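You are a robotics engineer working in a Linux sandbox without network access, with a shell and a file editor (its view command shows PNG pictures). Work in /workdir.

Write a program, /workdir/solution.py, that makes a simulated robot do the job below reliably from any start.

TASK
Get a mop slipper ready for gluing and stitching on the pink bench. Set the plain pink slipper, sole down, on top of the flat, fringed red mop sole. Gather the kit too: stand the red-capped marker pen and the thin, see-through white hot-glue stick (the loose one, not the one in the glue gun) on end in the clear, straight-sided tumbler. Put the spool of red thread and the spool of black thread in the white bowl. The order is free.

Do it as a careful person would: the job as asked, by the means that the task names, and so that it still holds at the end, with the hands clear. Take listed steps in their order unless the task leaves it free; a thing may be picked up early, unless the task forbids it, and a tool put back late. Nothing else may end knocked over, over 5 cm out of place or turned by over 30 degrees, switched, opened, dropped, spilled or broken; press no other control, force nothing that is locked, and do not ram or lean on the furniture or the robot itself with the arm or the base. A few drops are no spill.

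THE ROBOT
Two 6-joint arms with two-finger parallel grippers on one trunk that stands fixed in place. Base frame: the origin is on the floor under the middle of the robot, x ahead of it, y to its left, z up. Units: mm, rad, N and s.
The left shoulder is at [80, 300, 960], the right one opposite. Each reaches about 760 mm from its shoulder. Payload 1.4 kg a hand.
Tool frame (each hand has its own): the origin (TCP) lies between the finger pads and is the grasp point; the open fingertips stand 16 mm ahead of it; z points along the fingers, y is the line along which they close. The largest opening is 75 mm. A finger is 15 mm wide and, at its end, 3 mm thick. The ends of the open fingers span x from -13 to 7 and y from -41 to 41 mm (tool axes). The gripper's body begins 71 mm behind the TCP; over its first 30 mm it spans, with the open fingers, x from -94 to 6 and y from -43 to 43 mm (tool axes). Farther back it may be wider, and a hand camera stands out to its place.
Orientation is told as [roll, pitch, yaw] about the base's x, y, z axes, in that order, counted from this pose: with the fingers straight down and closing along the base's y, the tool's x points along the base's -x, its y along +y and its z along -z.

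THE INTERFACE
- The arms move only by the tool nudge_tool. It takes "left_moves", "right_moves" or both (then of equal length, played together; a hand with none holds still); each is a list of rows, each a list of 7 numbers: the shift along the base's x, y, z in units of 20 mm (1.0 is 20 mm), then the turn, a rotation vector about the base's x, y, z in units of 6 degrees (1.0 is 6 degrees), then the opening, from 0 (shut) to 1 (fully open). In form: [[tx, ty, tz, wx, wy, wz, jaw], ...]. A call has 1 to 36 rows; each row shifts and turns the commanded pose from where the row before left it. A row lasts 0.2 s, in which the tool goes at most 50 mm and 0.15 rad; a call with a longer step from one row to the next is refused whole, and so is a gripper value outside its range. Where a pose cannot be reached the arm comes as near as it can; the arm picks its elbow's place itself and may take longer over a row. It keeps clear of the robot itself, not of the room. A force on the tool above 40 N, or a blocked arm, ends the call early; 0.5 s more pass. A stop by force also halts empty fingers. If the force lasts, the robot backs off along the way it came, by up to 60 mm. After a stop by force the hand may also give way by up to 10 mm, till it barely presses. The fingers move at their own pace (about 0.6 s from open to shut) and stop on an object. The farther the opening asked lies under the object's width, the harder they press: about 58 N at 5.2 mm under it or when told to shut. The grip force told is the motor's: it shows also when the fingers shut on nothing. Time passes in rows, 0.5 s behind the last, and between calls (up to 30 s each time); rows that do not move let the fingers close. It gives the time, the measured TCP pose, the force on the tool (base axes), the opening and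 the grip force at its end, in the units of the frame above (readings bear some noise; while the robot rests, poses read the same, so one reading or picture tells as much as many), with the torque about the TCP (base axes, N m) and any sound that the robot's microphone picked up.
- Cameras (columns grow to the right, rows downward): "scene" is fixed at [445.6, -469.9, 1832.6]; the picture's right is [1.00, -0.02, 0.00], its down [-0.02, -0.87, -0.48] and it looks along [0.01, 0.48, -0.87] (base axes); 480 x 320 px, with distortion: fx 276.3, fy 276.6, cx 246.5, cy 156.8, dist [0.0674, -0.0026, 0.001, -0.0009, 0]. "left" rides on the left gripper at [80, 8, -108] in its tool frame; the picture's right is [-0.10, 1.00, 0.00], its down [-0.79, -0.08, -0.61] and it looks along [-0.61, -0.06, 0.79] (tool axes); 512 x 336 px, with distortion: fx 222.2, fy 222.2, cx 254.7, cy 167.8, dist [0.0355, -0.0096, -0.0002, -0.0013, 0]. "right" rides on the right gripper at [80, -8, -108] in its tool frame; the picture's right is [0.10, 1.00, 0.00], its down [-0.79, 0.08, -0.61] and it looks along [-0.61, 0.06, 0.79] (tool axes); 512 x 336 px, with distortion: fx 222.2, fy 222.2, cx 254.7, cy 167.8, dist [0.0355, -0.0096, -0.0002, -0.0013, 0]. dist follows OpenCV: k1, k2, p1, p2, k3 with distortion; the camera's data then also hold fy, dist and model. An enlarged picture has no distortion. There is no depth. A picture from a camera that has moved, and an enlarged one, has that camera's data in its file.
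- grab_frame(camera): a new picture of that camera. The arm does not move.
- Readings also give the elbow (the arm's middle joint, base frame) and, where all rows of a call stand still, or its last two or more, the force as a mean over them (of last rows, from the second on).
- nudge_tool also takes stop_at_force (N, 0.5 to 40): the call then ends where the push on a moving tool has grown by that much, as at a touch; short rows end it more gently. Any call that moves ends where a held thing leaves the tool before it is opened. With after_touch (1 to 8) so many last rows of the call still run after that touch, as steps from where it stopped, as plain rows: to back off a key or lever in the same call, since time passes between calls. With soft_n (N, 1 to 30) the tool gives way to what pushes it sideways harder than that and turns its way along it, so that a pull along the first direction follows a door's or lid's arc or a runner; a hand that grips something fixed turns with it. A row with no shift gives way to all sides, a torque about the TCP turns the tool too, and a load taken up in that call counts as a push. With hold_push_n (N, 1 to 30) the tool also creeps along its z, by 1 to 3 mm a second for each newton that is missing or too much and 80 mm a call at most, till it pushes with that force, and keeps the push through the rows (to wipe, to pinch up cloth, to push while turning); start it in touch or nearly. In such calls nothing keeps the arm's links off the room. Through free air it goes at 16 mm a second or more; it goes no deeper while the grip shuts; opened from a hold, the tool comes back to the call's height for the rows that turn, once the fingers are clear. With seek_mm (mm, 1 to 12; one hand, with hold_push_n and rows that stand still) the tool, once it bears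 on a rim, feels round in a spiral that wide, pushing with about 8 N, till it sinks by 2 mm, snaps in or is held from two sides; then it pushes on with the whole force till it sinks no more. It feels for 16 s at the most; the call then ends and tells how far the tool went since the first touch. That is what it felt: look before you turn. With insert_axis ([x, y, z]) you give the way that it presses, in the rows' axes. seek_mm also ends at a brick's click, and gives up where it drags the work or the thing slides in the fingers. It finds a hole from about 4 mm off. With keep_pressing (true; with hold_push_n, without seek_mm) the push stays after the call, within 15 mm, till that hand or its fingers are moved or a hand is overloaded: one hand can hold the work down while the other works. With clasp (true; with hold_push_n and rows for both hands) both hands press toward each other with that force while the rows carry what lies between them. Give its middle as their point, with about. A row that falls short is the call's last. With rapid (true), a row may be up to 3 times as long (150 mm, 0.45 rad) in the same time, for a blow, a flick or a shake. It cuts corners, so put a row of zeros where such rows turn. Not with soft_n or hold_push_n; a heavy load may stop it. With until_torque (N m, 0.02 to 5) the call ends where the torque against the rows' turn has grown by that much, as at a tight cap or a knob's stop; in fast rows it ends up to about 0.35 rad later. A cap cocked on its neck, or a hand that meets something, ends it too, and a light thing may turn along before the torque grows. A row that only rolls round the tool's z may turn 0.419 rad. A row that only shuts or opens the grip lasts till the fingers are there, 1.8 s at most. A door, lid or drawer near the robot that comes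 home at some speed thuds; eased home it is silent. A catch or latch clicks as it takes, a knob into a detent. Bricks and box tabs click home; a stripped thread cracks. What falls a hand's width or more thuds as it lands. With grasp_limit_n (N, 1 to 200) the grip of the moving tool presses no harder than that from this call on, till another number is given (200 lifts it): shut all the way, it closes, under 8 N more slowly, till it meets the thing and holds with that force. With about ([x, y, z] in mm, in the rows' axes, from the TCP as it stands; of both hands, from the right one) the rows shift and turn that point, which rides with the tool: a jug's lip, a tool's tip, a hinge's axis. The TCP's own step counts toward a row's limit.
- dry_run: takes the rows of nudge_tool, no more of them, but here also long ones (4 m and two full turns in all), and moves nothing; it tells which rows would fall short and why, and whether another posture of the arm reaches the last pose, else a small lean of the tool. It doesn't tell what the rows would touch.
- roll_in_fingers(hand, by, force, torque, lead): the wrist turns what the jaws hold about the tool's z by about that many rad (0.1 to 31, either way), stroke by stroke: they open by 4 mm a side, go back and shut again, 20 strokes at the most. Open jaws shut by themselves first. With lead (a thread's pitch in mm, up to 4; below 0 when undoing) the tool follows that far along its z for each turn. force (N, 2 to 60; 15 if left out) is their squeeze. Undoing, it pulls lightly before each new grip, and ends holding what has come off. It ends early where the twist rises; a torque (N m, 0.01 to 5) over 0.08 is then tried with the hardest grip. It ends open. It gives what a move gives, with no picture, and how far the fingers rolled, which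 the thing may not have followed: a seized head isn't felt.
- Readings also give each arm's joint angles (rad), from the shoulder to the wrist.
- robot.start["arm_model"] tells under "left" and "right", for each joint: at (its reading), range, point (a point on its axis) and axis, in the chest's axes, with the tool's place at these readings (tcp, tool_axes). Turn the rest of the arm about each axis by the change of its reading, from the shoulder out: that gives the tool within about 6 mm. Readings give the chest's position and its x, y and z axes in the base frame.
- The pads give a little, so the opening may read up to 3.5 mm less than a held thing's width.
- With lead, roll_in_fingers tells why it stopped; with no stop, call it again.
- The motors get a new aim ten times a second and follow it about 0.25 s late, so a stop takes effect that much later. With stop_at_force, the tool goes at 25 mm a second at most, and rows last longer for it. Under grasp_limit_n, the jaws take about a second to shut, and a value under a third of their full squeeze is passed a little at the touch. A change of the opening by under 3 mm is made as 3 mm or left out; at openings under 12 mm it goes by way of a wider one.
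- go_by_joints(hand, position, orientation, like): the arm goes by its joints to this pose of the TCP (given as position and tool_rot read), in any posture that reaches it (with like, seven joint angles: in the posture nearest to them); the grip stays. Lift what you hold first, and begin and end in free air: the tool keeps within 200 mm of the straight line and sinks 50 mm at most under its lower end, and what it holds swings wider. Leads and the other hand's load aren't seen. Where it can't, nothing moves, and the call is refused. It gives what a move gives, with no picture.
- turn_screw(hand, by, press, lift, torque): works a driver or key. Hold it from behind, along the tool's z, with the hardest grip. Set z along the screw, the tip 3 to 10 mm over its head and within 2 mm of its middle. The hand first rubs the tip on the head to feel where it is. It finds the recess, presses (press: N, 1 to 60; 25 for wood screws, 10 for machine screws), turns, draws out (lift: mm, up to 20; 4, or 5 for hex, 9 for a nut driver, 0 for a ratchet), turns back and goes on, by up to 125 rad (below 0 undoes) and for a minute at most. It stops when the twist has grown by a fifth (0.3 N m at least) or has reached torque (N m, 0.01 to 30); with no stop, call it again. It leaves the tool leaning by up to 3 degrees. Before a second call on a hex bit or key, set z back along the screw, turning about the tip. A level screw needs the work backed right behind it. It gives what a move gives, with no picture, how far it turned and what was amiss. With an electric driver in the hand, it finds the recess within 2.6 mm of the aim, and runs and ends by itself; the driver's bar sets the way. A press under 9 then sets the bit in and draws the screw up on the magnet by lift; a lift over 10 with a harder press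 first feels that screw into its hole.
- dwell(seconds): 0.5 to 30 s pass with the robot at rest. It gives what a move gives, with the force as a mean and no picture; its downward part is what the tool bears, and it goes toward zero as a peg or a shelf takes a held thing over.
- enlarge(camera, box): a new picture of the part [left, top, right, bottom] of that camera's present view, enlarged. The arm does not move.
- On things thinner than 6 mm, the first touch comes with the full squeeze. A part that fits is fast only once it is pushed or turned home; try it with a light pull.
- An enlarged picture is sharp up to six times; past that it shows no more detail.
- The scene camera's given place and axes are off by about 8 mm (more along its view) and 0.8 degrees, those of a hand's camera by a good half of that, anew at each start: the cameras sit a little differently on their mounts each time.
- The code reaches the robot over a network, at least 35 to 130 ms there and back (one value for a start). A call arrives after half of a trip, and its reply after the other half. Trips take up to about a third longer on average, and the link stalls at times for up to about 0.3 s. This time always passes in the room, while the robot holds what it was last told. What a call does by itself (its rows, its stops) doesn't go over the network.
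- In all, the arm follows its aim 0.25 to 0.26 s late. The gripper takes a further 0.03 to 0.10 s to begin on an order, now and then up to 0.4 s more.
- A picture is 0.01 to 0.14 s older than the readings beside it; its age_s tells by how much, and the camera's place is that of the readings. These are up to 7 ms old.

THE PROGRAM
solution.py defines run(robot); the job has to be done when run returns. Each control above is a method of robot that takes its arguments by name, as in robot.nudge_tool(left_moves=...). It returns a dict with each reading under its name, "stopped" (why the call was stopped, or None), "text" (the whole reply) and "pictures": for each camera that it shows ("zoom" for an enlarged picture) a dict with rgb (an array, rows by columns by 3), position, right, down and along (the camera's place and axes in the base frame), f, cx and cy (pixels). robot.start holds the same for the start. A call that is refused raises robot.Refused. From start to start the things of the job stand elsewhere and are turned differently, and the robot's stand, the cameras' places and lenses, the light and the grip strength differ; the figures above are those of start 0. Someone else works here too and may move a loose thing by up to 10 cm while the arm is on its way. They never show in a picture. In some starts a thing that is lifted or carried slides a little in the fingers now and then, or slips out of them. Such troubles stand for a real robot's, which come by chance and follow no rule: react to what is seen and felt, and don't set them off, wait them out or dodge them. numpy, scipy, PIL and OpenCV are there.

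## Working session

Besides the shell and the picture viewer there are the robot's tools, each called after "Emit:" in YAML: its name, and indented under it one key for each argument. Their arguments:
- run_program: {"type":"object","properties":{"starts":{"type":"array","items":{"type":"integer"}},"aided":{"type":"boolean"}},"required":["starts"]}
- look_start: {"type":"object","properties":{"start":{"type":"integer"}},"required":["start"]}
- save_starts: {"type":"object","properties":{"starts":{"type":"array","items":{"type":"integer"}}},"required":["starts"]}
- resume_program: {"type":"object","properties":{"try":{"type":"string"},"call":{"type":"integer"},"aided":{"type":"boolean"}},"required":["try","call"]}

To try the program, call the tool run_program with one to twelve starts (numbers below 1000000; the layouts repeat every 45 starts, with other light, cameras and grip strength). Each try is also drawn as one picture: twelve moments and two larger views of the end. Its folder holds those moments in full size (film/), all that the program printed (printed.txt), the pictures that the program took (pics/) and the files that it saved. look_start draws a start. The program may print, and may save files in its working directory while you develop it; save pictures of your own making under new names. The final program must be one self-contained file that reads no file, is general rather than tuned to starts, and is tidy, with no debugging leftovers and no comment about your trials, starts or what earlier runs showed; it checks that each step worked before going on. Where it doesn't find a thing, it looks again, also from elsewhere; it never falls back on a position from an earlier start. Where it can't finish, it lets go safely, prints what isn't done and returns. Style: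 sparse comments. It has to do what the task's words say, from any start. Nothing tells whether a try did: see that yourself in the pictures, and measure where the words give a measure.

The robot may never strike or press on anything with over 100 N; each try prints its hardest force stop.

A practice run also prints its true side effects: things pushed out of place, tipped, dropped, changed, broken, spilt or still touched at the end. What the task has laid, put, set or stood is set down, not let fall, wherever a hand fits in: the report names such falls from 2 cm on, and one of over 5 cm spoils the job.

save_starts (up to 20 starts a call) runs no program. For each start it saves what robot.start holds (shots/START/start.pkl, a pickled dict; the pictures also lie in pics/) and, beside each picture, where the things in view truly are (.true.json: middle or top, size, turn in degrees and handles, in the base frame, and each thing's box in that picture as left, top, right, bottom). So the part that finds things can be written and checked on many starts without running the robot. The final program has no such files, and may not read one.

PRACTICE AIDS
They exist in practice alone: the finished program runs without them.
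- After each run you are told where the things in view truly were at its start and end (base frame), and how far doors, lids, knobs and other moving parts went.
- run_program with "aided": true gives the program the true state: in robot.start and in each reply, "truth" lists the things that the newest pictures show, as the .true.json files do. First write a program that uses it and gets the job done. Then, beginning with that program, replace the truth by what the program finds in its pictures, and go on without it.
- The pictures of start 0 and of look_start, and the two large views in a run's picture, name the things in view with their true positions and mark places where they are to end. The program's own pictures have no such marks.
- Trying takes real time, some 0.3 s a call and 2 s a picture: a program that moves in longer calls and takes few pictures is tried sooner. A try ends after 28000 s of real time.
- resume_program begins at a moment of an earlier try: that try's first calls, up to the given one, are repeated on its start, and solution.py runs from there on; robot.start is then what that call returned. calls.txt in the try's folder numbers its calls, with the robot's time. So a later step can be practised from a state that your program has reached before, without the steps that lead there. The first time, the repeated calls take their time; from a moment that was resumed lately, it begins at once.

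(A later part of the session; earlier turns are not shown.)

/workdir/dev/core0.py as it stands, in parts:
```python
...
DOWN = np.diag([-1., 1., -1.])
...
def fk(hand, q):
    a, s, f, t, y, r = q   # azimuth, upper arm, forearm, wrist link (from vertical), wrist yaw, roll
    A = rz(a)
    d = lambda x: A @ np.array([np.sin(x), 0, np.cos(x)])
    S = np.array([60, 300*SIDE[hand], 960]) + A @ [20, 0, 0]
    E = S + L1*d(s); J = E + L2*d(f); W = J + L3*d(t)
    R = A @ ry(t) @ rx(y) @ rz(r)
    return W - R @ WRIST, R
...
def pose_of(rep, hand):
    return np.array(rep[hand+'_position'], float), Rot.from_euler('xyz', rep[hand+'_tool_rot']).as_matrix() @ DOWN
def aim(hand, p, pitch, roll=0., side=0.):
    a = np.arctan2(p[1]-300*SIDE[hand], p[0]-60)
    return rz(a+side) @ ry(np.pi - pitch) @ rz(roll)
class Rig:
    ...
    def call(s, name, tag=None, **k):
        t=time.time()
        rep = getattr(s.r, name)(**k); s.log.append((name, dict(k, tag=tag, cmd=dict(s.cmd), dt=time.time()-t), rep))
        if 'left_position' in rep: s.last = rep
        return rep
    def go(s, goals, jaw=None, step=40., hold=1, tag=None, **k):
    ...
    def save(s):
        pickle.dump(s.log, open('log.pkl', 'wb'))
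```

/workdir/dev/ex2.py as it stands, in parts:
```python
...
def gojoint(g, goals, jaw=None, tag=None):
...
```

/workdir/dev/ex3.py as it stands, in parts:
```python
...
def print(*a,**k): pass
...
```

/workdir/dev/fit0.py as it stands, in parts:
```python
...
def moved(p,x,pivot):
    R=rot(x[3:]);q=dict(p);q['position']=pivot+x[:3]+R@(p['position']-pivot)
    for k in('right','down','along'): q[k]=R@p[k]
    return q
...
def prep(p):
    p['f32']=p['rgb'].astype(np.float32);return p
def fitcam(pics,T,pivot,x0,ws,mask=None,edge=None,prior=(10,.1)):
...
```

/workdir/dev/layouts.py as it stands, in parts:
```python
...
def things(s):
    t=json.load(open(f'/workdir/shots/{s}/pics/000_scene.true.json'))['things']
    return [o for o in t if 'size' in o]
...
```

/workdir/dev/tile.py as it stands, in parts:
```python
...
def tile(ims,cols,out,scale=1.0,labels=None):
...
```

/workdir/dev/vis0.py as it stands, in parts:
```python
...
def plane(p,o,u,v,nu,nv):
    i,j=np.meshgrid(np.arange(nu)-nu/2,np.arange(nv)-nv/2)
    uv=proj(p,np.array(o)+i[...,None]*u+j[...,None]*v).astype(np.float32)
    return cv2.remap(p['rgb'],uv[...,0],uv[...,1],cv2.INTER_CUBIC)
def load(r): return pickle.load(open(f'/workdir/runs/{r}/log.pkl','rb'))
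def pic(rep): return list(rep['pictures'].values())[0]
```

```bash
cd /workdir && cat dev/vis0.py dev/fit0.py dev/tips.py dev/tile.py dev/layouts.py
```

```text
import pickle,numpy as np,cv2,sys
sys.path.insert(0,'/workdir/dev')
from tile import tile
np.set_printoptions(precision=2,suppress=True,linewidth=200)
def proj(p,X):
    R=np.array([p['right'],p['down'],p['along']]);c=(np.asarray(X,float)-p['position'])@R.T
    x=c[...,0]/c[...,2];y=c[...,1]/c[...,2]
    k1,k2,p1,p2,k3=p.get('dist',[0]*5)
    r2=x*x+y*y;d=1+k1*r2+k2*r2**2
    u=x*d+2*p1*x*y+p2*(r2+2*x*x);v=y*d+p1*(r2+2*y*y)+2*p2*x*y
    return np.stack([u*p['f']+p['cx'],v*p.get('fy',p['f'])+p['cy']],-1)
def plane(p,o,u,v,nu,nv):
    i,j=np.meshgrid(np.arange(nu)-nu/2,np.arange(nv)-nv/2)
    uv=proj(p,np.array(o)+i[...,None]*u+j[...,None]*v).astype(np.float32)
    return cv2.remap(p['rgb'],uv[...,0],uv[...,1],cv2.INTER_CUBIC)
def load(r): return pickle.load(open(f'/workdir/runs/{r}/log.pkl','rb'))
def pic(rep): return list(rep['pictures'].values())[0]
from vis0 import *
from core0 import *
from scipy.optimize import least_squares
from scipy.ndimage import gaussian_filter1d
Z=np.array([0,0,1.])
def unit(v): return v/np.linalg.norm(v,axis=-1,keepdims=True)
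SPOOL=dict(sides=[(-13,11,12.5,12.5)],rings=[(21.5,14,1),(-21.5,14,-1),(-15.8,12.5,0)])
MARKER=dict(sides=[(-58,8,8.3,8.3),(15,62,8.8,8.6)],rings=[(-67.5,7.7,-1),(67,7.5,1),(-59.5,8.3,0),(10,8.3,0)])
STICK=dict(sides=[(-48,48,3.5,3.5)],rings=[(-50,3.5,-1),(50,3.5,1)])
BOWL=dict(sides=[],rings=[(30,75,3)])
GLASS=dict(sides=[],rings=[(54.5,36,2)])
def revolve(c,ax,m,eye,n=12):
    e=eye-c;ea=e@ax;er=e-ea*ax;d=np.linalg.norm(er);u=er/d;v=np.cross(ax,u)
    P=[];T=[]
    for s0,s1,r0,r1 in m['sides']:
        s=np.linspace(s0,s1,n)[:,None];r=np.linspace(r0,r1,n)[:,None];k=min(r0/d,.9)
        for g in(1,-1): P.append(c+s*ax+r*(k*u+g*np.sqrt(1-k*k)*v));T.append(np.tile(ax,(n,1)))
    for s,r,kind in m['rings']:
        nn=max(6,int(r*.9))
        if kind==2 or (abs(kind)==1 and (ea-s)*kind>0 and r>10): a=np.linspace(-np.pi,np.pi,2*nn,endpoint=False)
        elif kind==3 or (abs(kind)==1 and (ea-s)*kind>0): a=np.pi+np.linspace(-1.2,1.2,nn)*(1.3 if kind==3 else 1)
        else: a=np.linspace(-1.1,1.1,nn)
        a=a[:,None];P.append(c+s*ax+r*(np.cos(a)*u+np.sin(a)*v));T.append(-np.sin(a)*u+np.cos(a)*v)
    return np.vstack(P),np.vstack(T)
def moved(p,x,pivot):
    R=rot(x[3:]);q=dict(p);q['position']=pivot+x[:3]+R@(p['position']-pivot)
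    for k in('right','down','along'): q[k]=R@p[k]
    return q
def edges(p,P,T,w,mask=None):
    uv=proj(p,P);t=unit(proj(p,P+T*.5)-uv);n=np.c_[-t[:,1],t[:,0]]
    s=np.arange(-w-2,w+2.01,.5)
    pr=0
    for o in(-1,0,1):
        g=(uv[:,None]+s[None,:,None]*n[:,None]+o*t[:,None]).astype(np.float32)
        pr=pr+cv2.remap(p['f32'],g[...,0],g[...,1],cv2.INTER_LINEAR,borderMode=cv2.BORDER_REPLICATE)/3
    e=np.linalg.norm(gaussian_filter1d(pr,1.4,axis=1,order=1,mode='nearest'),axis=2)*2
    e2=e*np.exp(-(s/w)**2/2);e2[:,:4]=0;e2[:,-4:]=0
    i=e2.argmax(1);k=np.arange(len(i));a,b,c=e[k,i-1],e[k,i],e[k,np.minimum(i+1,len(s)-1)]
    off=s[i]+np.clip(.25*(a-c)/np.minimum(a-2*b+c,-1e-6),-.5,.5)
    H,W=p['rgb'].shape[:2]
    ok=(uv[:,0]>3)&(uv[:,0]<W-4)&(uv[:,1]>3)&(uv[:,1]<H-4)&((P-p['position'])@p['along']>30)
    if mask is not None:
        j=np.clip(uv,0,[W-1,H-1]).round().astype(int);ok&=~mask[j[:,1],j[:,0]]
    return uv+off[:,None]*n,n,np.minimum(b/4,1)*ok
def world(T,eye,edge=None):
    P=[]
    for o in T:
        c=np.array(o['centre'],float);a=np.radians(o.get('yaw',0));u=np.array([np.cos(a),np.sin(a),0]);nm=o['name']
        if nm=='thread spool': c[2]=821.5;P.append(revolve(c,Z,SPOOL,eye))
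        if nm=='marker pen': P.append(revolve(c,u,MARKER,eye))
        if nm=='glue stick': c[2]=803.5;P.append(revolve(c,u,STICK,eye))
        if nm=='white bowl': P.append(revolve(c,Z,BOWL,eye))
        if nm=='tumbler': P.append(revolve(c,Z,GLASS,eye))
    if edge is not None:
        y=np.linspace(-520,500,80);P.append((np.c_[y*0+edge,y,y*0+800],np.tile([0,1.,0],(80,1))))
    return np.vstack([a for a,b in P]),np.vstack([b for a,b in P])
def prep(p):
    p['f32']=p['rgb'].astype(np.float32);return p
def fitcam(pics,T,pivot,x0,ws,mask=None,edge=None,prior=(10,.1)):
    x=np.array(x0,float)
    for w in ws:
        D=[]
        for p in pics:
            q=moved(p,x,pivot);P,Tn=world(T,q['position'],edge);t,n,wt=edges(q,P,Tn,w,mask);m=wt>0
            D.append((p,P[m],t[m],n[m],wt[m]))
        def f(x): return np.concatenate([((proj(moved(p,x,pivot),P)-t)*n).sum(1)*wt for p,P,t,n,wt in D]+[x[:3]/prior[0],x[3:]/prior[1]])
        r=least_squares(f,x,loss='cauchy',f_scale=max(.5,w/5),x_scale=[1,1,1,.005,.005,.005]);x=r.x
    res=r.fun[:-6];C=np.linalg.inv(r.jac.T@r.jac)
    return x,np.mean(np.abs(res)<.7),len(res),np.sqrt(np.diag(C)),C
def draw(p,P):
    im=cv2.resize(p['rgb'][:,:,::-1],None,fx=2,fy=2,interpolation=cv2.INTER_CUBIC)
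    P=P[(P-p['position'])@p['along']>30]
    for u in proj(p,P):
        if np.abs(u).max()<2000: cv2.circle(im,(int(round((u[0]+.25)*2*8)),int(round((u[1]+.25)*2*8))),6,(0,255,0),-1,cv2.LINE_AA,3)
    return im
def coarse(p,T,pivot,mask,edge):
    g=cv2.GaussianBlur(p['f32'],(0,0),1.5);gx=cv2.Sobel(g,cv2.CV_32F,1,0)/8;gy=cv2.Sobel(g,cv2.CV_32F,0,1)/8
    gx[mask]=0;gy[mask]=0
    P,Tn=world(T,p['position'],edge);H,W=mask.shape;out=[]
    m=(P-p['position'])@p['along']>50;P=P[m];Tn=Tn[m]
    uv=proj(p,P);m=(uv[:,0]>-30)&(uv[:,0]<W+30)&(uv[:,1]>-30)&(uv[:,1]<H+30);P=P[m];Tn=Tn[m]
    uv=proj(p,P);t=unit(proj(p,P+Tn*.5)-uv);n=np.c_[-t[:,1],t[:,0]]
    J=np.stack([(proj(moved(p,np.r_[0,0,0,np.eye(3)[k]*.02],pivot),P)-uv)/.02 for k in range(3)])
    a=np.radians(np.arange(-9,9.1,.9));G=np.stack(np.meshgrid(a,a,a),-1).reshape(-1,3)
    U=(uv+np.einsum('gk,kpc->gpc',G,J)).astype(np.float32)
    e=cv2.remap(gx,U[...,0],U[...,1],cv2.INTER_LINEAR)*n[None,:,:1]+cv2.remap(gy,U[...,0],U[...,1],cv2.INTER_LINEAR)*n[None,:,1:]
    sc=np.minimum(np.linalg.norm(e,axis=2),12).sum(1)
    return G[np.argsort(-sc)[:4]]
def fingermask(rgb):
    m=(rgb.max(2)<105).astype(np.uint8);m[:125]=0;m=cv2.morphologyEx(m,cv2.MORPH_OPEN,np.ones((3,3)))
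    n,l,st,_=cv2.connectedComponentsWithStats(m);return l==1+np.argmax(st[1:,4])
if __name__=='__main__':
  out={}
  for s in (0,3,4,5,8,13):
    L=load(f'006_start{s}');T=L[0][2]['truth']
    Pz=[prep(pic(r)) for n,k,r in L if k and k.get('camera')=='scene' and n=='enlarge']
    p0=Pz[0];best=None
    tl=Pz[:2]
    for dx in(-20,0,20):
        for dy in(-20,0,20):
            r=fitcam(tl,T,p0['position'],[dx,dy,0,0,0,0],(12,8,5,3,2),prior=(20,.05))
            if best is None or r[1]>best[1]: best=r
    x,good,n,sd,C=fitcam(Pz,T,p0['position'],best[0],(5,3,2,2),prior=(20,.05))
    print(s,'scene',x[:3],np.degrees(x[3:]),good,sd[:3])
    q=moved(Pz[0],x,p0['position'])
    dr=[o for o in T if 'drawer' in o['name']][0]['centre'][0]
    y=np.linspace(-520,-100,60);es=[]
    for e in np.arange(-235,-200,.5):
        P=np.c_[y*0+dr+e,y,y*0+800];t,n,wt=edges(q,P,np.tile([0,1.,0],(60,1)),1);es.append((wt*np.exp(-np.linalg.norm(t-proj(q,P),axis=1)**2*4)).sum())
    print('  edge',np.arange(-235,-200,.5)[np.argmax(es)])
    out[s]=x
    if s==4: tile([draw(moved(p,x,p0['position']),world(T,q['position'])[0]) for p in Pz[4:8]],2,'dev/a.png')
  pickle.dump(out,open('dev/scenecal.pkl','wb'))
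from fit0 import *
def ray(p,uv):
    K=np.array([[p['f'],0,p['cx']],[0,p.get('fy',p['f']),p['cy']],[0,0,1]])
    x=cv2.undistortPoints(np.array(uv,float).reshape(-1,1,2),K,np.array(p.get('dist',[0]*5),float)).reshape(-1,2)
    return unit(np.c_[x,np.ones(len(x))]@np.array([p['right'],p['down'],p['along']]))
def tip(g,u0):
    x0,y0=int(u0[0])-26,int(u0[1])-26
    w=cv2.resize(g[y0:y0+70,x0:x0+52],None,fx=4,fy=4,interpolation=cv2.INTER_CUBIC)
    dark=np.percentile(w,5)
    th=dark+.3*(np.percentile(w,60)-dark)
    for it in range(2):
        m=cv2.morphologyEx((w<th).astype(np.uint8),cv2.MORPH_OPEN,np.ones((5,5)))
        n,l,st,_=cv2.connectedComponentsWithStats(m);m=l==1+np.argmax(st[1:,4]);ys,xs=np.nonzero(m)
        top=ys.min();cx=xs[ys<top+10].mean()
        bg=np.median(w[max(0,top-14):max(1,top-6),max(0,int(cx)-10):int(cx)+10]);fg=np.median(w[m&(np.arange(len(w))[:,None]<top+50)]);th=(bg+fg)/2
    k=ys<top+12
    return np.array([x0+(xs[k].mean()+.5)/4-.5,y0+(ys[k].mean()+.5)/4-.5])
def tipfit(p,rgb,tcp,R,gap):
    g=rgb.astype(np.float32).max(2)
    U=[tip(g,proj(p,tcp+R@[5,sg*(gap/2+1.75),15])) for sg in(-1,1)]
    d=ray(p,U)@R;c=R.T@(p['position']-tcp)
    ab=np.linalg.lstsq(np.c_[-d[0],d[1]],[0,gap+3.5,0],rcond=None)[0]
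    return c+(ab[0]*d[0]+ab[1]*d[1])/2,ab[1]*d[1]-ab[0]*d[0],c
if __name__=='__main__':
  for h in('right','left'):
    A=[]
    for s in range(50):
        d=pickle.load(open(f'shots/{s}/start.pkl','rb'));p=d['pictures'][h];tcp,R=pose_of(d,h)
        A.append(np.concatenate(tipfit(p,p['rgb'],tcp,R,d[h+'_finger_gap'])))
    A=np.array(A);print(h,np.median(A,0),A.mean(0),A.std(0));print(A[[0,3,4,5,8,13]])
  for s in (0,3,4,5,8,13):
    L=load(f'006_start{s}');o=[]
    for n,k,r in L:
        if 'right_position' in r: last=r
        if k and k['tag']=='jaw' and k.get('camera')=='right' and last['right_finger_gap']>30:
            p=pic(r);o.append(tipfit(p,p['rgb'],*pose_of(last,'right'),last['right_finger_gap'])[0])
    print(s,*o)
import sys,cv2,numpy as np
def tile(ims,cols,out,scale=1.0,labels=None):
    H=max(i.shape[0] for i in ims);W=max(i.shape[1] for i in ims)
    T=[]
    for k,i in enumerate(ims):
        if i.ndim==2: i=cv2.cvtColor(i,cv2.COLOR_GRAY2BGR)
        t=np.zeros((H,W,3),np.uint8);t[:i.shape[0],:i.shape[1]]=i
        if scale!=1: t=cv2.resize(t,None,fx=scale,fy=scale,interpolation=cv2.INTER_CUBIC if scale>1 else cv2.INTER_AREA)
        if labels: cv2.putText(t,str(labels[k]),(4,16),0,0.5,(0,255,255),1)
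        T.append(t)
    while len(T)%cols: T.append(np.zeros_like(T[0]))
    cv2.imwrite(out,np.vstack([np.hstack(T[i:i+cols]) for i in range(0,len(T),cols)]))
if __name__=='__main__':
    fs=sys.argv[3:]
    tile([cv2.imread(f) for f in fs],int(sys.argv[1]),'/workdir/dev/a.png',float(sys.argv[2]),[f.split('/')[-1] for f in fs])
import json,pickle,numpy as np,cv2
def things(s):
    t=json.load(open(f'/workdir/shots/{s}/pics/000_scene.true.json'))['things']
    return [o for o in t if 'size' in o]
if __name__=='__main__':
  from collections import defaultdict
  R=defaultdict(list)
  tiles=[]
  for s in range(48):
    T=things(s)
    im=np.full((300,400,3),255,np.uint8)
    sc=0.3
    P=lambda x,y:(int(200-(y-50)*sc),int(290-(x-300)*sc*1.0))
    for o in T:
        R[o['name']].append(o['centre']+o['size']+[o['yaw'],o['tilt']])
        c=o['centre'];a=np.radians(o['yaw']);u=np.array([np.cos(a),np.sin(a)]);v=np.array([-u[1],u[0]])
        if o['name'] in('tumbler','white bowl','thread spool'):
            cv2.circle(im,P(*c[:2]),int(o['size'][0]/2*sc),{'tumbler':(255,0,0),'white bowl':(0,0,0),'thread spool':(0,150,0)}[o['name']],1)
        else:
            pts=[P(*(np.array(c[:2])+u*o['size'][0]/2*i+v*o['size'][1]/2*j)) for i,j in((1,1),(1,-1),(-1,-1),(-1,1))]
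            cv2.polylines(im,[np.array(pts)],True,{'mop sole':(0,0,255),'marker pen':(0,0,200),'glue stick':(0,150,200)}.get(o['name'],(200,0,200)),1)
            cv2.circle(im,P(*(np.array(c[:2])+u*o['size'][0]/2)),2,(0,0,0),-1)
    cv2.putText(im,str(s)+' n=%d'%len(T),(5,120),0,0.6,(0,0,0),1)
    tiles.append(im[100:])
  cv2.imwrite('/workdir/dev/lay.png',np.vstack([np.hstack(tiles[i:i+4]) for i in range(0,24,4)]))
  cv2.imwrite('/workdir/dev/lay2.png',np.vstack([np.hstack(tiles[i:i+4]) for i in range(24,48,4)]))
  for k,v in R.items():
    v=np.array(v);print(k,len(v),v.min(0),v.max(0))
  C=np.array([pickle.load(open(f'/workdir/shots/{s}/start.pkl','rb'))['pictures']['scene']['position'] for s in range(50)])
  print(C.min(0),C.max(0))
  for s in (0,45,1,46):
    d=pickle.load(open(f'/workdir/shots/{s}/start.pkl','rb'))
    print(s,[(o['name'],o['centre'],o['yaw']) for o in things(s)][:3],{k:(p['position'],p['f'],p['dist']) for k,p in d['pictures'].items()})
```

View /workdir/start0/pics/000_scene.png

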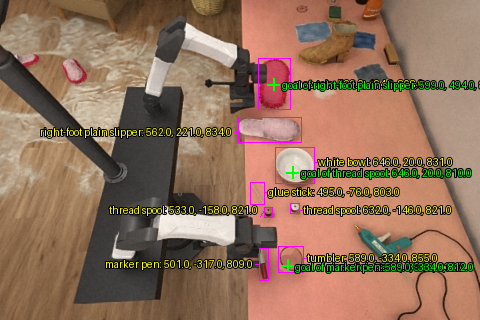

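```bash
cd /workdir && cat > dev/v1.py <<'E'
from vis0 import *
ims=[];lab=[]
for r in ['006_start0','006_start2','006_start3','006_start4','006_start5','006_start8','007_start19','007_start21','007_start31']:
    L=load(r)
    for n,k,rep in L:
        if k and k.get('tag') and 'slipper' in k['tag'] and 'mop' not in k['tag']:
            ims.append(pic(rep)['rgb'][:,:,::-1]);lab.append(r+k['tag']);break
tile(ims,3,'dev/a.png',1,lab)
print(load('006_start0')[0][2]['truth'])
E
python3 dev/v1.py
```

```text
[{'name': 'thread spool', 'centre': [632.0, -146.0, 821.0], 'size': [28.0, 28.0, 43.0], 'yaw': -132.0, 'tilt': 0, 'foot_top_z': [800.0, 843.0]}, {'name': 'white bowl', 'centre': [646.0, 20.0, 831.0], 'size': [150.0, 146.0, 61.0], 'yaw': -93.0, 'tilt': 0, 'foot_top_z': [800.0, 861.0]}, {'name': 'thread spool', 'centre': [533.0, -158.0, 821.0], 'size': [28.0, 28.0, 43.0], 'yaw': 48.0, 'tilt': 0, 'foot_top_z': [800.0, 843.0]}, {'name': 'glue stick', 'centre': [495.0, -76.0, 803.0], 'size': [100.0, 7.0, 7.0], 'yaw': 118.0, 'tilt': 0, 'foot_top_z': [800.0, 807.0]}, {'name': 'tumbler', 'centre': [589.0, -334.0, 855.0], 'size': [72.0, 70.0, 110.0], 'yaw': -174.0, 'tilt': 0, 'foot_top_z': [800.0, 910.0]}, {'name': 'marker pen', 'centre': [501.0, -317.0, 809.0], 'size': [135.0, 20.0, 18.0], 'yaw': -83.0, 'tilt': 0, 'foot_top_z': [800.0, 818.0]}, {'name': 'right-foot plain slipper', 'centre': [562.0, 221.0, 834.0], 'size': [270.0, 104.0, 69.0], 'yaw': -9.0, 'tilt': 0, 'foot_top_z': [800.0, 869.0]}, {'name': 'mop sole', 'centre': [599.0, 494.0, 808.0], 'size': [322.0, 156.0, 16.0], 'yaw': 83.0, 'tilt': 0, 'foot_top_z': [800.0, 816.0]}, {'name': 'craft drawer', 'centre': [670.0, 300.0, 673.0], 'handles': [[462.0, 300.0, 668.0]], 'moves': 'slides', 'axis': [-1.0, 0.0, 0.0], 'now':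 0.0, 'shut_open': [0.0, 340.0]}, {'name': 'mending drawer', 'centre': [670.0, -233.0, 673.0], 'handles': [[462.0, -233.0, 668.0]], 'moves': 'slides', 'axis': [-1.0, 0.0, 0.0], 'now': 0.0, 'shut_open': [0.0, 340.0]}]
```

View /workdir/dev/a.png

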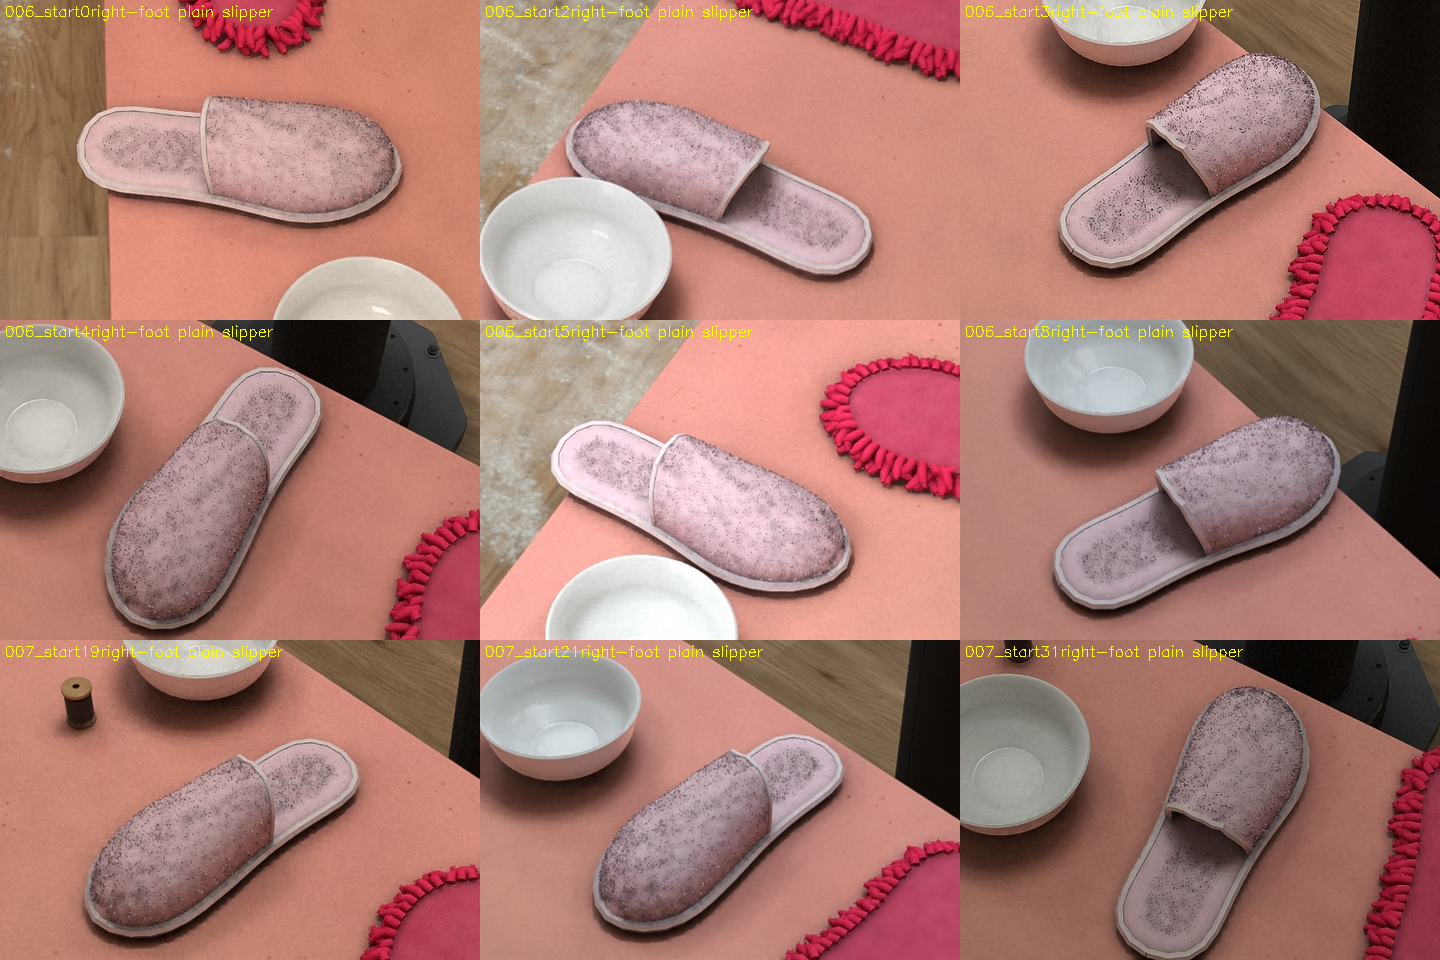

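```bash
cd /workdir && cat > dev/v2.py <<'E'
from fit0 import *
out=pickle.load(open('dev/scenecal.pkl','rb'))
runs=[f'006_start{s}' for s in (0,3,4,5,8,13)]+[f'007_start{s}' for s in (19,21,31)]
V={}
for run in runs:
    s=int(run.split('start')[1])
    L=load(run);T=L[0][2]['truth']
    Pz=[prep(pic(r)) for n,k,r in L if k and k.get('camera')=='scene' and n=='enlarge']
    tags=[k['tag'] for n,k,r in L if k and k.get('camera')=='scene' and n=='enlarge']
    p0=Pz[0]
    dr=[o for o in T if 'drawer' in o['name']][0]['centre'][0]
    if s not in out:
        best=None
        for dx in(-20,0,20):
            for dy in(-20,0,20):
                r=fitcam(Pz[:2],T,p0['position'],[dx,dy,0,0,0,0],(12,8,5,3,2),prior=(20,.05))
                if best is None or r[1]>best[1]: best=r
        out[s]=best[0]
    x,good,n,sd,C=fitcam(Pz,T,p0['position'],out[s],(5,3,2,2),prior=(20,.05),edge=dr-220)
    print(s,x[:3],np.degrees(x[3:]),good,sd[:3])
    out[s]=x
    V[s]=dict(T=T,pics={t:moved(p,x,p0['position']) for t,p in zip(tags,Pz)})
pickle.dump(out,open('dev/scenecal2.pkl','wb'))
for s in V:
    for p in V[s]['pics'].values(): p.pop('f32')
pickle.dump(V,open('dev/views.pkl','wb'))
E
python3 dev/v2.py
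cat > dev/v3.py <<'E'
from fit0 import *
V=pickle.load(open('dev/views.pkl','rb'))
ims=[];lab=[]
name=sys.argv[1];z=float(sys.argv[2]);W,H=int(sys.argv[3]),int(sys.argv[4])
for s,v in V.items():
    o=[o for o in v['T'] if name in o['name']][0];p=v['pics'][o['name']]
    a=np.radians(o['yaw']);u=np.array([np.cos(a),np.sin(a),0]);w=np.array([np.sin(a),-np.cos(a),0]);c=np.array(o['centre']);c[2]=z
    im=plane(p,c,u/2,w/2,W,H)[:,:,::-1].copy()
    for x in range(-200,201,20):
        for y in range(-100,101,20): cv2.circle(im,(W//2+2*x,H//2+2*y),1 if x*y else 2,(0,255,0),-1)
    e=p['position']-c
    ims.append(im);lab.append('%d eye %s'%(s,np.round([e@u/e[2],-e@w/e[2]],2)))
tile(ims,3 if W<650 else 2,'dev/a.png',1,lab)
E
python3 dev/v3.py slipper 815 600 300
```

```text
0 [ 1.45 11.31 10.03] [-1.3   0.16 -0.14] 0.69989281886388 [1.14 1.17 0.88]
3 [  3.66  -0.69 -22.33] [0.29 0.34 0.11] 0.7428256070640177 [0.53 0.49 0.59]
4 [ -7.11   2.18 -14.03] [ 0.68  0.37 -0.3 ] 0.7103918228279387 [0.62 0.77 0.78]
5 [4.63 0.77 9.62] [ 0.36 -0.41 -0.17] 0.7032967032967034 [0.75 0.71 0.78]
8 [-2.27 -5.16 -8.09] [-0.44  0.77  0.58] 0.6551059730250481 [0.97 0.69 1.  ]
13 [ 0.38 -4.68 13.76] [0.4  0.3  0.25] 0.7146879399343031 [1.31 0.72 1.  ]
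19 [-12.07   1.57  -2.61] [0.1  0.66 0.34] 0.7149442950441798 [0.76 0.53 0.76]
21 [11.5   2.16 18.2 ] [0.31 0.28 0.  ] 0.6844715757344525 [0.79 0.56 0.72]
31 [15.33  1.88 -4.94] [-0.44  0.83  1.04] 0.7355055103018687 [0.61 0.64 0.86]
```

View /workdir/dev/a.png

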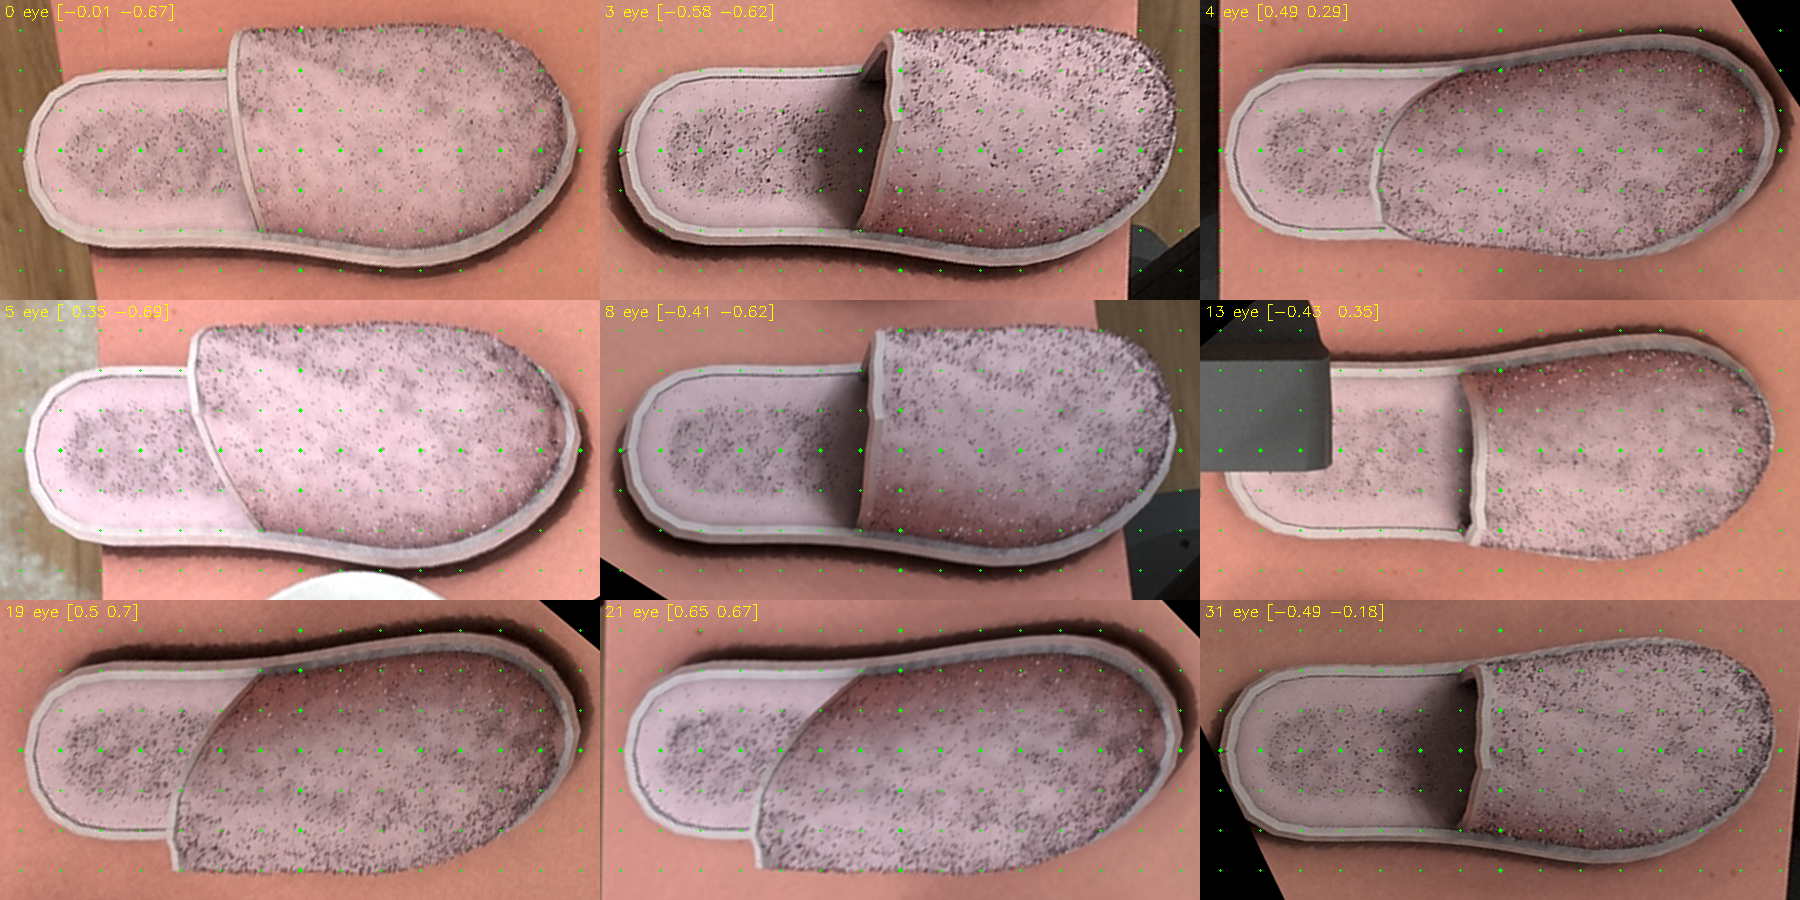

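```bash
cd /workdir && ls runs runs/005_start1 runs/005_start1/pics | head -80; python3 - <<'E'
import pickle
d=pickle.load(open('/workdir/shots/0/start.pkl','rb'))
print(d['arm_model']['right'])
print(d['text'][:1500])
L=pickle.load(open('/workdir/runs/005_start1/log.pkl','rb'))
print([(n,k and k['tag']) for n,k,r in L])
E
```

```text
runs:
002_start1
005_start1
006_start0
006_start13
006_start2
006_start3
006_start4
006_start5
006_start6
006_start8
007_start13
007_start19
007_start21
007_start31
007_start4

runs/005_start1:
calls.txt
film
film.png
log.pkl
pics
printed.txt
solution.py

runs/005_start1/pics:
000_left.json
000_left.png
000_right.json
000_right.png
000_scene.json
000_scene.png
004_zoom.json
004_zoom.png
005_zoom.json
005_zoom.png
006_zoom.json
006_zoom.png
007_zoom.json
007_zoom.png
008_zoom.json
008_zoom.png
011_left.json
011_left.png
012_right.json
012_right.png
014_left.json
014_left.png
015_right.json
015_right.png
017_left.json
017_left.png
018_right.json
018_right.png
021_left.json
021_left.png
022_right.json
022_right.png
023_scene.json
023_scene.png
024_zoom.json
024_zoom.png
025_zoom.json
025_zoom.png
{'at': [-0.00471, 0.4674, 0.0, 1.63171, 1.04283, 1.56259, -0.00524], 'range': [[-2.58309, 3.01942], [-1.53589, 2.05949], [0.0, 0.0], [0.03491, 3.05433], [-1.53589, 1.53589], [0.03491, 3.10669], [-2.05949, 2.05949]], 'point': [[60.0, -300.0, -40.9], [80.0, -300.1, 0.0], [80.0, -300.1, 0.0], [199.0, -300.6, 235.7], [440.8, -301.8, 164.0], [480.3, -302.0, 90.0], [440.8, -301.5, 54.7]], 'axis': [[0.0, 0.0, 1.0], [0.0047, 1.0, 0.0], [0.0, 0.0, 0.0], [0.0047, 1.0, 0.0], [0.0047, 1.0, 0.0], [-1.0, 0.0047, 0.0004], [-0.0004, 0.0082, -1.0]], 'slides': [False, False, False, False, False, False, False], 'tcp': [396.7, -300.5, -76.3], 'tool_axes': [[-1.0, -0.0005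, 0.0004], [-0.0005, 1.0, 0.0082], [-0.0004, 0.0082, -1.0]]}
t: 0.0
left_position: [398.0, 302.7, 885.1]
left_tool_rot: [0.003, -0.005, 0.002]
left_ft_force: [0.2, 0.4, 0.5]
left_moment: [0.0, 0.06, 0.0]
left_finger_gap: 75.1
left_finger_force: 0.0
left_joint angles: [-0.005, 0.466, 0.0, 1.628, 1.042, 1.574, -0.003]
left_elbow: [199.0, 301.0, 1196.2]
right_position: [396.6, -300.5, 883.7]
right_tool_rot: [0.009, 0.0, 0.0]
right_ft_force: [-0.3, -0.7, 0.2]
right_moment: [0.02, 0.02, 0.02]
right_finger_gap: 75.1
right_finger_force: 0.2
right_joint angles: [-0.005, 0.468, 0.0, 1.632, 1.044, 1.562, -0.005]
right_elbow: [198.9, -300.9, 1195.9]
chest position: [0.2, -0.1, 960.2]
chest axes: [[1.0, 0.0, 0.0], [0.0, 1.0, 0.0], [0.0, 0.0, 1.0]]
[('start', None), ('nudge_tool', 'up'), ('nudge_tool', 'same'), ('nudge_tool', 'same'), ('enlarge', None), ('enlarge', None), ('enlarge', None), ('enlarge', None), ('enlarge', None), ('nudge_tool', 'pose'), ('grab_frame', None), ('grab_frame', None), ('nudge_tool', 'pose'), ('grab_frame', None), ('grab_frame', None), ('nudge_tool', 'pose'), ('grab_frame', None), ('grab_frame', None), ('nudge_tool', 'pose'), ('grab_frame', None), ('grab_frame', None), ('grab_frame', None), ('enlarge', None), ('enlarge', None)]
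```

```bash
cd /workdir && python3 dev/tile.py 2 1.5 runs/005_start1/pics/004_zoom.png runs/005_start1/pics/005_zoom.png runs/005_start1/pics/024_zoom.png runs/005_start1/pics/025_zoom.png; ls runs/005_start1/film runs/006_start0/film; python3 -c "
import cv2
print(cv2.imread('/workdir/runs/005_start1/film.png').shape)"
```

```text
runs/005_start1/film:
00_0s.png
01_0s.png
02_5s.png
03_5s.png
04_5s.png
05_11s.png
06_11s.png
07_12s.png
08_12s.png
09_12s.png
10_12s.png
11_12s.png

runs/006_start0/film:
00_0s.png
01_5s.png
02_11s.png
03_11s.png
04_19s.png
05_24s.png
06_24s.png
07_29s.png
08_37s.png
09_45s.png
10_53s.png
11_53s.png
(1000, 1280, 3)
```

View /workdir/dev/a.png

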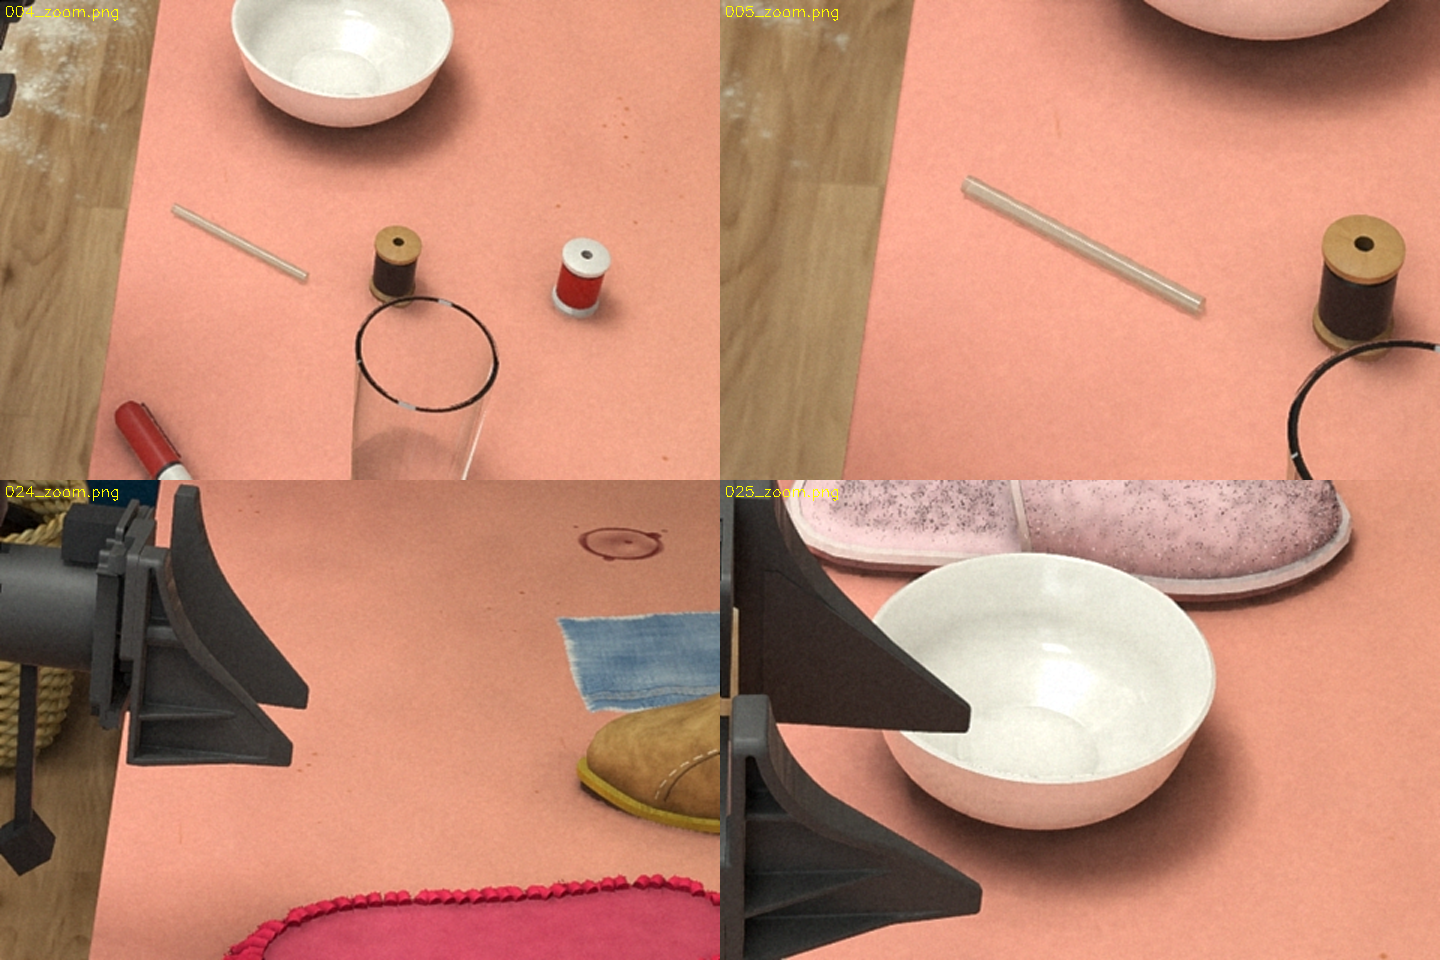

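```bash
cd /workdir && cat > dev/l2.py <<'E'
from layouts import *
for s in range(45):
    T=things(s);o=''
    for t in sorted(T,key=lambda t:t['name']):
        c=np.array(t['centre']);n=t['name']
        r=np.hypot(c[0]-60,c[1]+300);l=np.hypot(c[0]-60,c[1]-300)
        ar=np.degrees(np.arctan2(c[1]+300,c[0]-60));al=np.degrees(np.arctan2(c[1]-300,c[0]-60))
        w=lambda a:(a+180)%360-180
        h=lambda a:(a+90)%180-90
        if 'spool' in n: o+=' sp %3d/%3d'%(r,l)
        if 'bowl' in n: o+=' bowl %3d/%3d'%(r,l)
        if 'tumb' in n: o+=' tum %3d'%r
        if 'stick' in n: o+=' st %3d/%3d@%3d'%(r,l,h(t['yaw']-ar))
        if 'marker' in n: o+=' mk %3d@%3d'%(r,h(t['yaw']-ar))
        if 'slipper' in n: o+=' sl %3d@%4d'%(l,w(t['yaw']-al))
        if 'mop sole' in n: o+=' mop %3d@%4d'%(l,w(t['yaw']-al))
    print('%2d'%s,o)
E
python3 dev/l2.py
```

```text
 0  st 489/574@-89 mk 441@-80 mop 572@  63 sl 508@   0 sp 592/725 sp 493/658 tum 530 bowl 667/649
 1  st 471/689@-40 mk 458@-40 mop 622@-165 sl 572@  19 sp 672/858 sp 562/775 tum 568 bowl 576/633
 2  st 500/664@ 73 mk 568@-23 mop 640@  -7 sl 609@-169 sp 605/740 sp 535/701 tum 593 bowl 599/619
 3  st 556/722@-84 mk 469@-28 mop 570@  18 sl 526@-167 sp 652/716 sp 471/681 tum 635 bowl 569/527
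 4  st 453/673@-11 mk 585@  1 mop 588@ 178 sl 557@  14 sp 729/822 sp 526/662 tum 587 bowl 644/644
 5  st 467/598@-22 mk 444@ 11 mop 693@-173 sl 520@  16 sp 712/821 sp 576/797 tum 676 bowl 604/626
 6  st 475/667@  0 mk 555@-68 mop 657@  -6 sl 557@  14 sp 597/708 sp 512/738 tum 618 bowl 574/559
 7  st 518/622@-64 mk 441@-23 mop 554@ 161 sl 560@  11 sp 716/716 sp 579/739 tum 490 bowl 607/564
 8  st 452/629@ 71 mk 463@ 86 mop 567@ 145 sl 528@-169 sp 683/858 sp 588/793 tum 623 bowl 555/576
 9  st 542/588@ 83 mk 498@ 71 mop 696@-173 sl 676@-176 sp 725/800 sp 498/651 tum 717 bowl 730/702
10  st 509/727@ 11 mk 556@ 74 mop 595@ -17 sl 619@  17 sp 634/818 sp 680/781 tum 544 bowl 570/621
11  st 502/744@-66 mk 533@-27 mop 638@  -1 sl 606@  13 sp 542/636 sp 540/693 tum 725 bowl 681/700
12  st 470/594@ 66 mk 441@  0 mop 648@ 147 sl 648@-174 sp 729/734 sp 498/725 tum 597 bowl 582/550
13  st 472/738@ 59 mk 495@ 39 mop 535@-169 sl 557@  14 sp 651/739 sp 593/741 tum 614 bowl 549/549
14  st 458/661@ -5 mk 500@ 43 mop 590@ 170 sl 557@  14 sp 691/789 sp 493/612 tum 621 bowl 648/638
15  st 432/658@-84 mk 451@ 76 mop 704@  -2 sl 601@  20 sp 526/733 sp 651/774 tum 571 bowl 571/589
16  st 445/616@ 52 mk 536@ 20 mop 499@-106 sl 547@   9 sp 667/799 sp 663/708 tum 588 bowl 590/536
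17  st 498/790@ 82 mk 574@-68 mop 603@   7 sl 547@  19 sp 628/723 sp 521/736 tum 666 bowl 516/612
18  st 510/630@-67 mk 467@ 64 mop 652@   9 sl 596@   8 sp 784/775 sp 614/693 tum 726 bowl 624/594
19  st 496/687@-12 mk 456@-52 mop 621@-167 sl 622@  10 sp 671/840 sp 639/700 tum 639 bowl 538/578
20  st 443/639@-29 mk 558@ -7 mop 589@ 169 sl 591@  16 sp 629/723 sp 619/844 tum 496 bowl 538/583
21  st 426/613@ 79 mk 508@-30 mop 568@   1 sl 571@  16 sp 663/834 sp 494/761 tum 624 bowl 642/669
22  st 437/636@-69 mk 532@ 46 mop 488@-103 sl 655@-177 sp 617/821 sp 548/695 tum 525 bowl 648/674
23  st 485/595@-23 mk 426@-52 mop 566@-174 sl 557@  14 sp 570/719 sp 505/660 tum 552 bowl 578/567
24  st 473/736@ 34 mk 479@  9 mop 638@ 175 sl 502@ 178 sp 589/743 sp 633/783 tum 684 bowl 540/533
25  st 613/813@-13 mk 481@-84 mop 614@   3 sl 618@-156 sp 617/862 sp 486/649 tum 583 bowl 622/685
26  st 499/712@  4 mk 422@ 83 mop 547@ 164 sl 572@-158 sp 658/716 sp 593/744 tum 672 bowl 575/580
27  st 525/729@  2 mk 426@ 68 mop 604@  -1 sl 557@  14 sp 656/835 sp 504/566 tum 643 bowl 643/648
28  st 513/656@ 72 mk 514@ 84 mop 682@ -11 sl 606@  13 sp 649/744 sp 692/737 tum 599 bowl 598/583
29  st 488/700@ 79 mk 541@-66 mop 567@  85 sl 592@-149 sp 687/774 sp 577/763 tum 657 bowl 551/626
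30  st 450/733@ 53 mk 558@-37 mop 565@ 159 sl 572@  19 sp 486/624 sp 532/826 tum 650 bowl 654/709
31  st 457/686@  6 mk 465@-88 mop 523@   9 sl 562@-162 sp 614/785 sp 535/613 tum 604 bowl 675/678
32  st 418/710@-62 mk 515@ 44 mop 651@-178 sl 557@  25 sp 711/893 sp 609/829 tum 537 bowl 532/606
33  st 449/655@-21 mk 484@ 32 mop 555@ 166 sl 682@ -29 sp 487/713 sp 636/719 tum 586 bowl 529/599
34  st 489/695@ 83 mk 439@-49 mop 505@-122 sl 595@   8 sp 728/844 sp 640/698 tum 572 bowl 564/560
35  st 474/671@-16 mk 475@-47 mop 550@  90 sl 605@   1 sp 662/852 sp 609/757 tum 616 bowl 529/561
36  st 465/644@-79 mk 440@-90 mop 695@ 176 sl 581@-161 sp 672/752 sp 614/731 tum 514 bowl 582/599
37  st 469/644@-85 mk 449@-79 mop 591@ 147 sl 557@  14 sp 694/800 sp 547/720 tum 572 bowl 626/626
38  st 502/604@-40 mk 439@ -5 mop 633@ -20 sl 565@  19 sp 680/721 sp 635/758 tum 529 bowl 582/550
39  st 428/616@ 58 mk 463@ 57 mop 555@ -17 sl 541@   4 sp 760/770 sp 494/685 tum 647 bowl 598/509
40  st 461/754@  9 mk 531@ 11 mop 712@  -3 sl 542@  18 sp 539/736 sp 656/791 tum 618 bowl 538/540
41  st 411/653@ 88 mk 445@-86 mop 577@  -9 sl 543@  17 sp 652/828 sp 455/701 tum 547 bowl 607/624
42  st 439/667@ 78 mk 495@ 60 mop 655@   6 sl 687@  10 sp 630/863 sp 526/756 tum 611 bowl 611/720
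43  st 439/667@ 78 mk 467@-80 mop 516@  93 sl 564@-161 sp 663/828 sp 406/715 tum 655 bowl 631/687
44  st 416/639@ 67 mk 458@ 58 mop 646@ 164 sl 586@  16 sp 573/693 sp 453/687 tum 573 bowl 638/642
```

```bash
cd /workdir && sed -n '1,/^def run/p' dev/ex2.py | head -n -1 > dev/ex4.py && cat >> dev/ex4.py <<'E'
def run(robot):
    import builtins
    f=open('out.txt','w');P=builtins.print
    builtins.print=lambda *a:P(*a,file=f)
    g = Rig(robot);h='right'
    try:
        g.go({h: (np.array([400., -300, 1000]), DOWN)}, tag='up')
        p=np.array([690.,-560,980]);R=aim(h,p,np.radians(85))
        gojoint(g,{h:(p,R)},tag='over')
        for z in (910,895,885,875,865,855,845,835):
            p=p.copy();p[2]=z
            g.go({h:(p,R)},tag='z%d'%z,step=8,stop_at_force=25)
            if g.last['stopped']: break
        g.call('grab_frame',camera='right')
        g.cmd[h]=pose_of(g.last,h)
        p=p.copy();p[2]=930;g.go({h:(p,R)},tag='up')
        for th in (85,60):
          for bend in (0.5,0.35,0.25,0.15,0.08,0.0,-0.1):
            s=1.55-bend/2
            gojoint(g,{h:fk(h,[-0.38,s,s+max(bend,0.01),np.pi-np.radians(th),0,0])},tag='bend %g'%bend) if bend>0 else None
            print('   ',g.last['right_joint angles'])
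    finally:
        g.save();f.close()
E
cat dev/core0.py dev/ex4.py > solution.py
```

```text
(no output)
```

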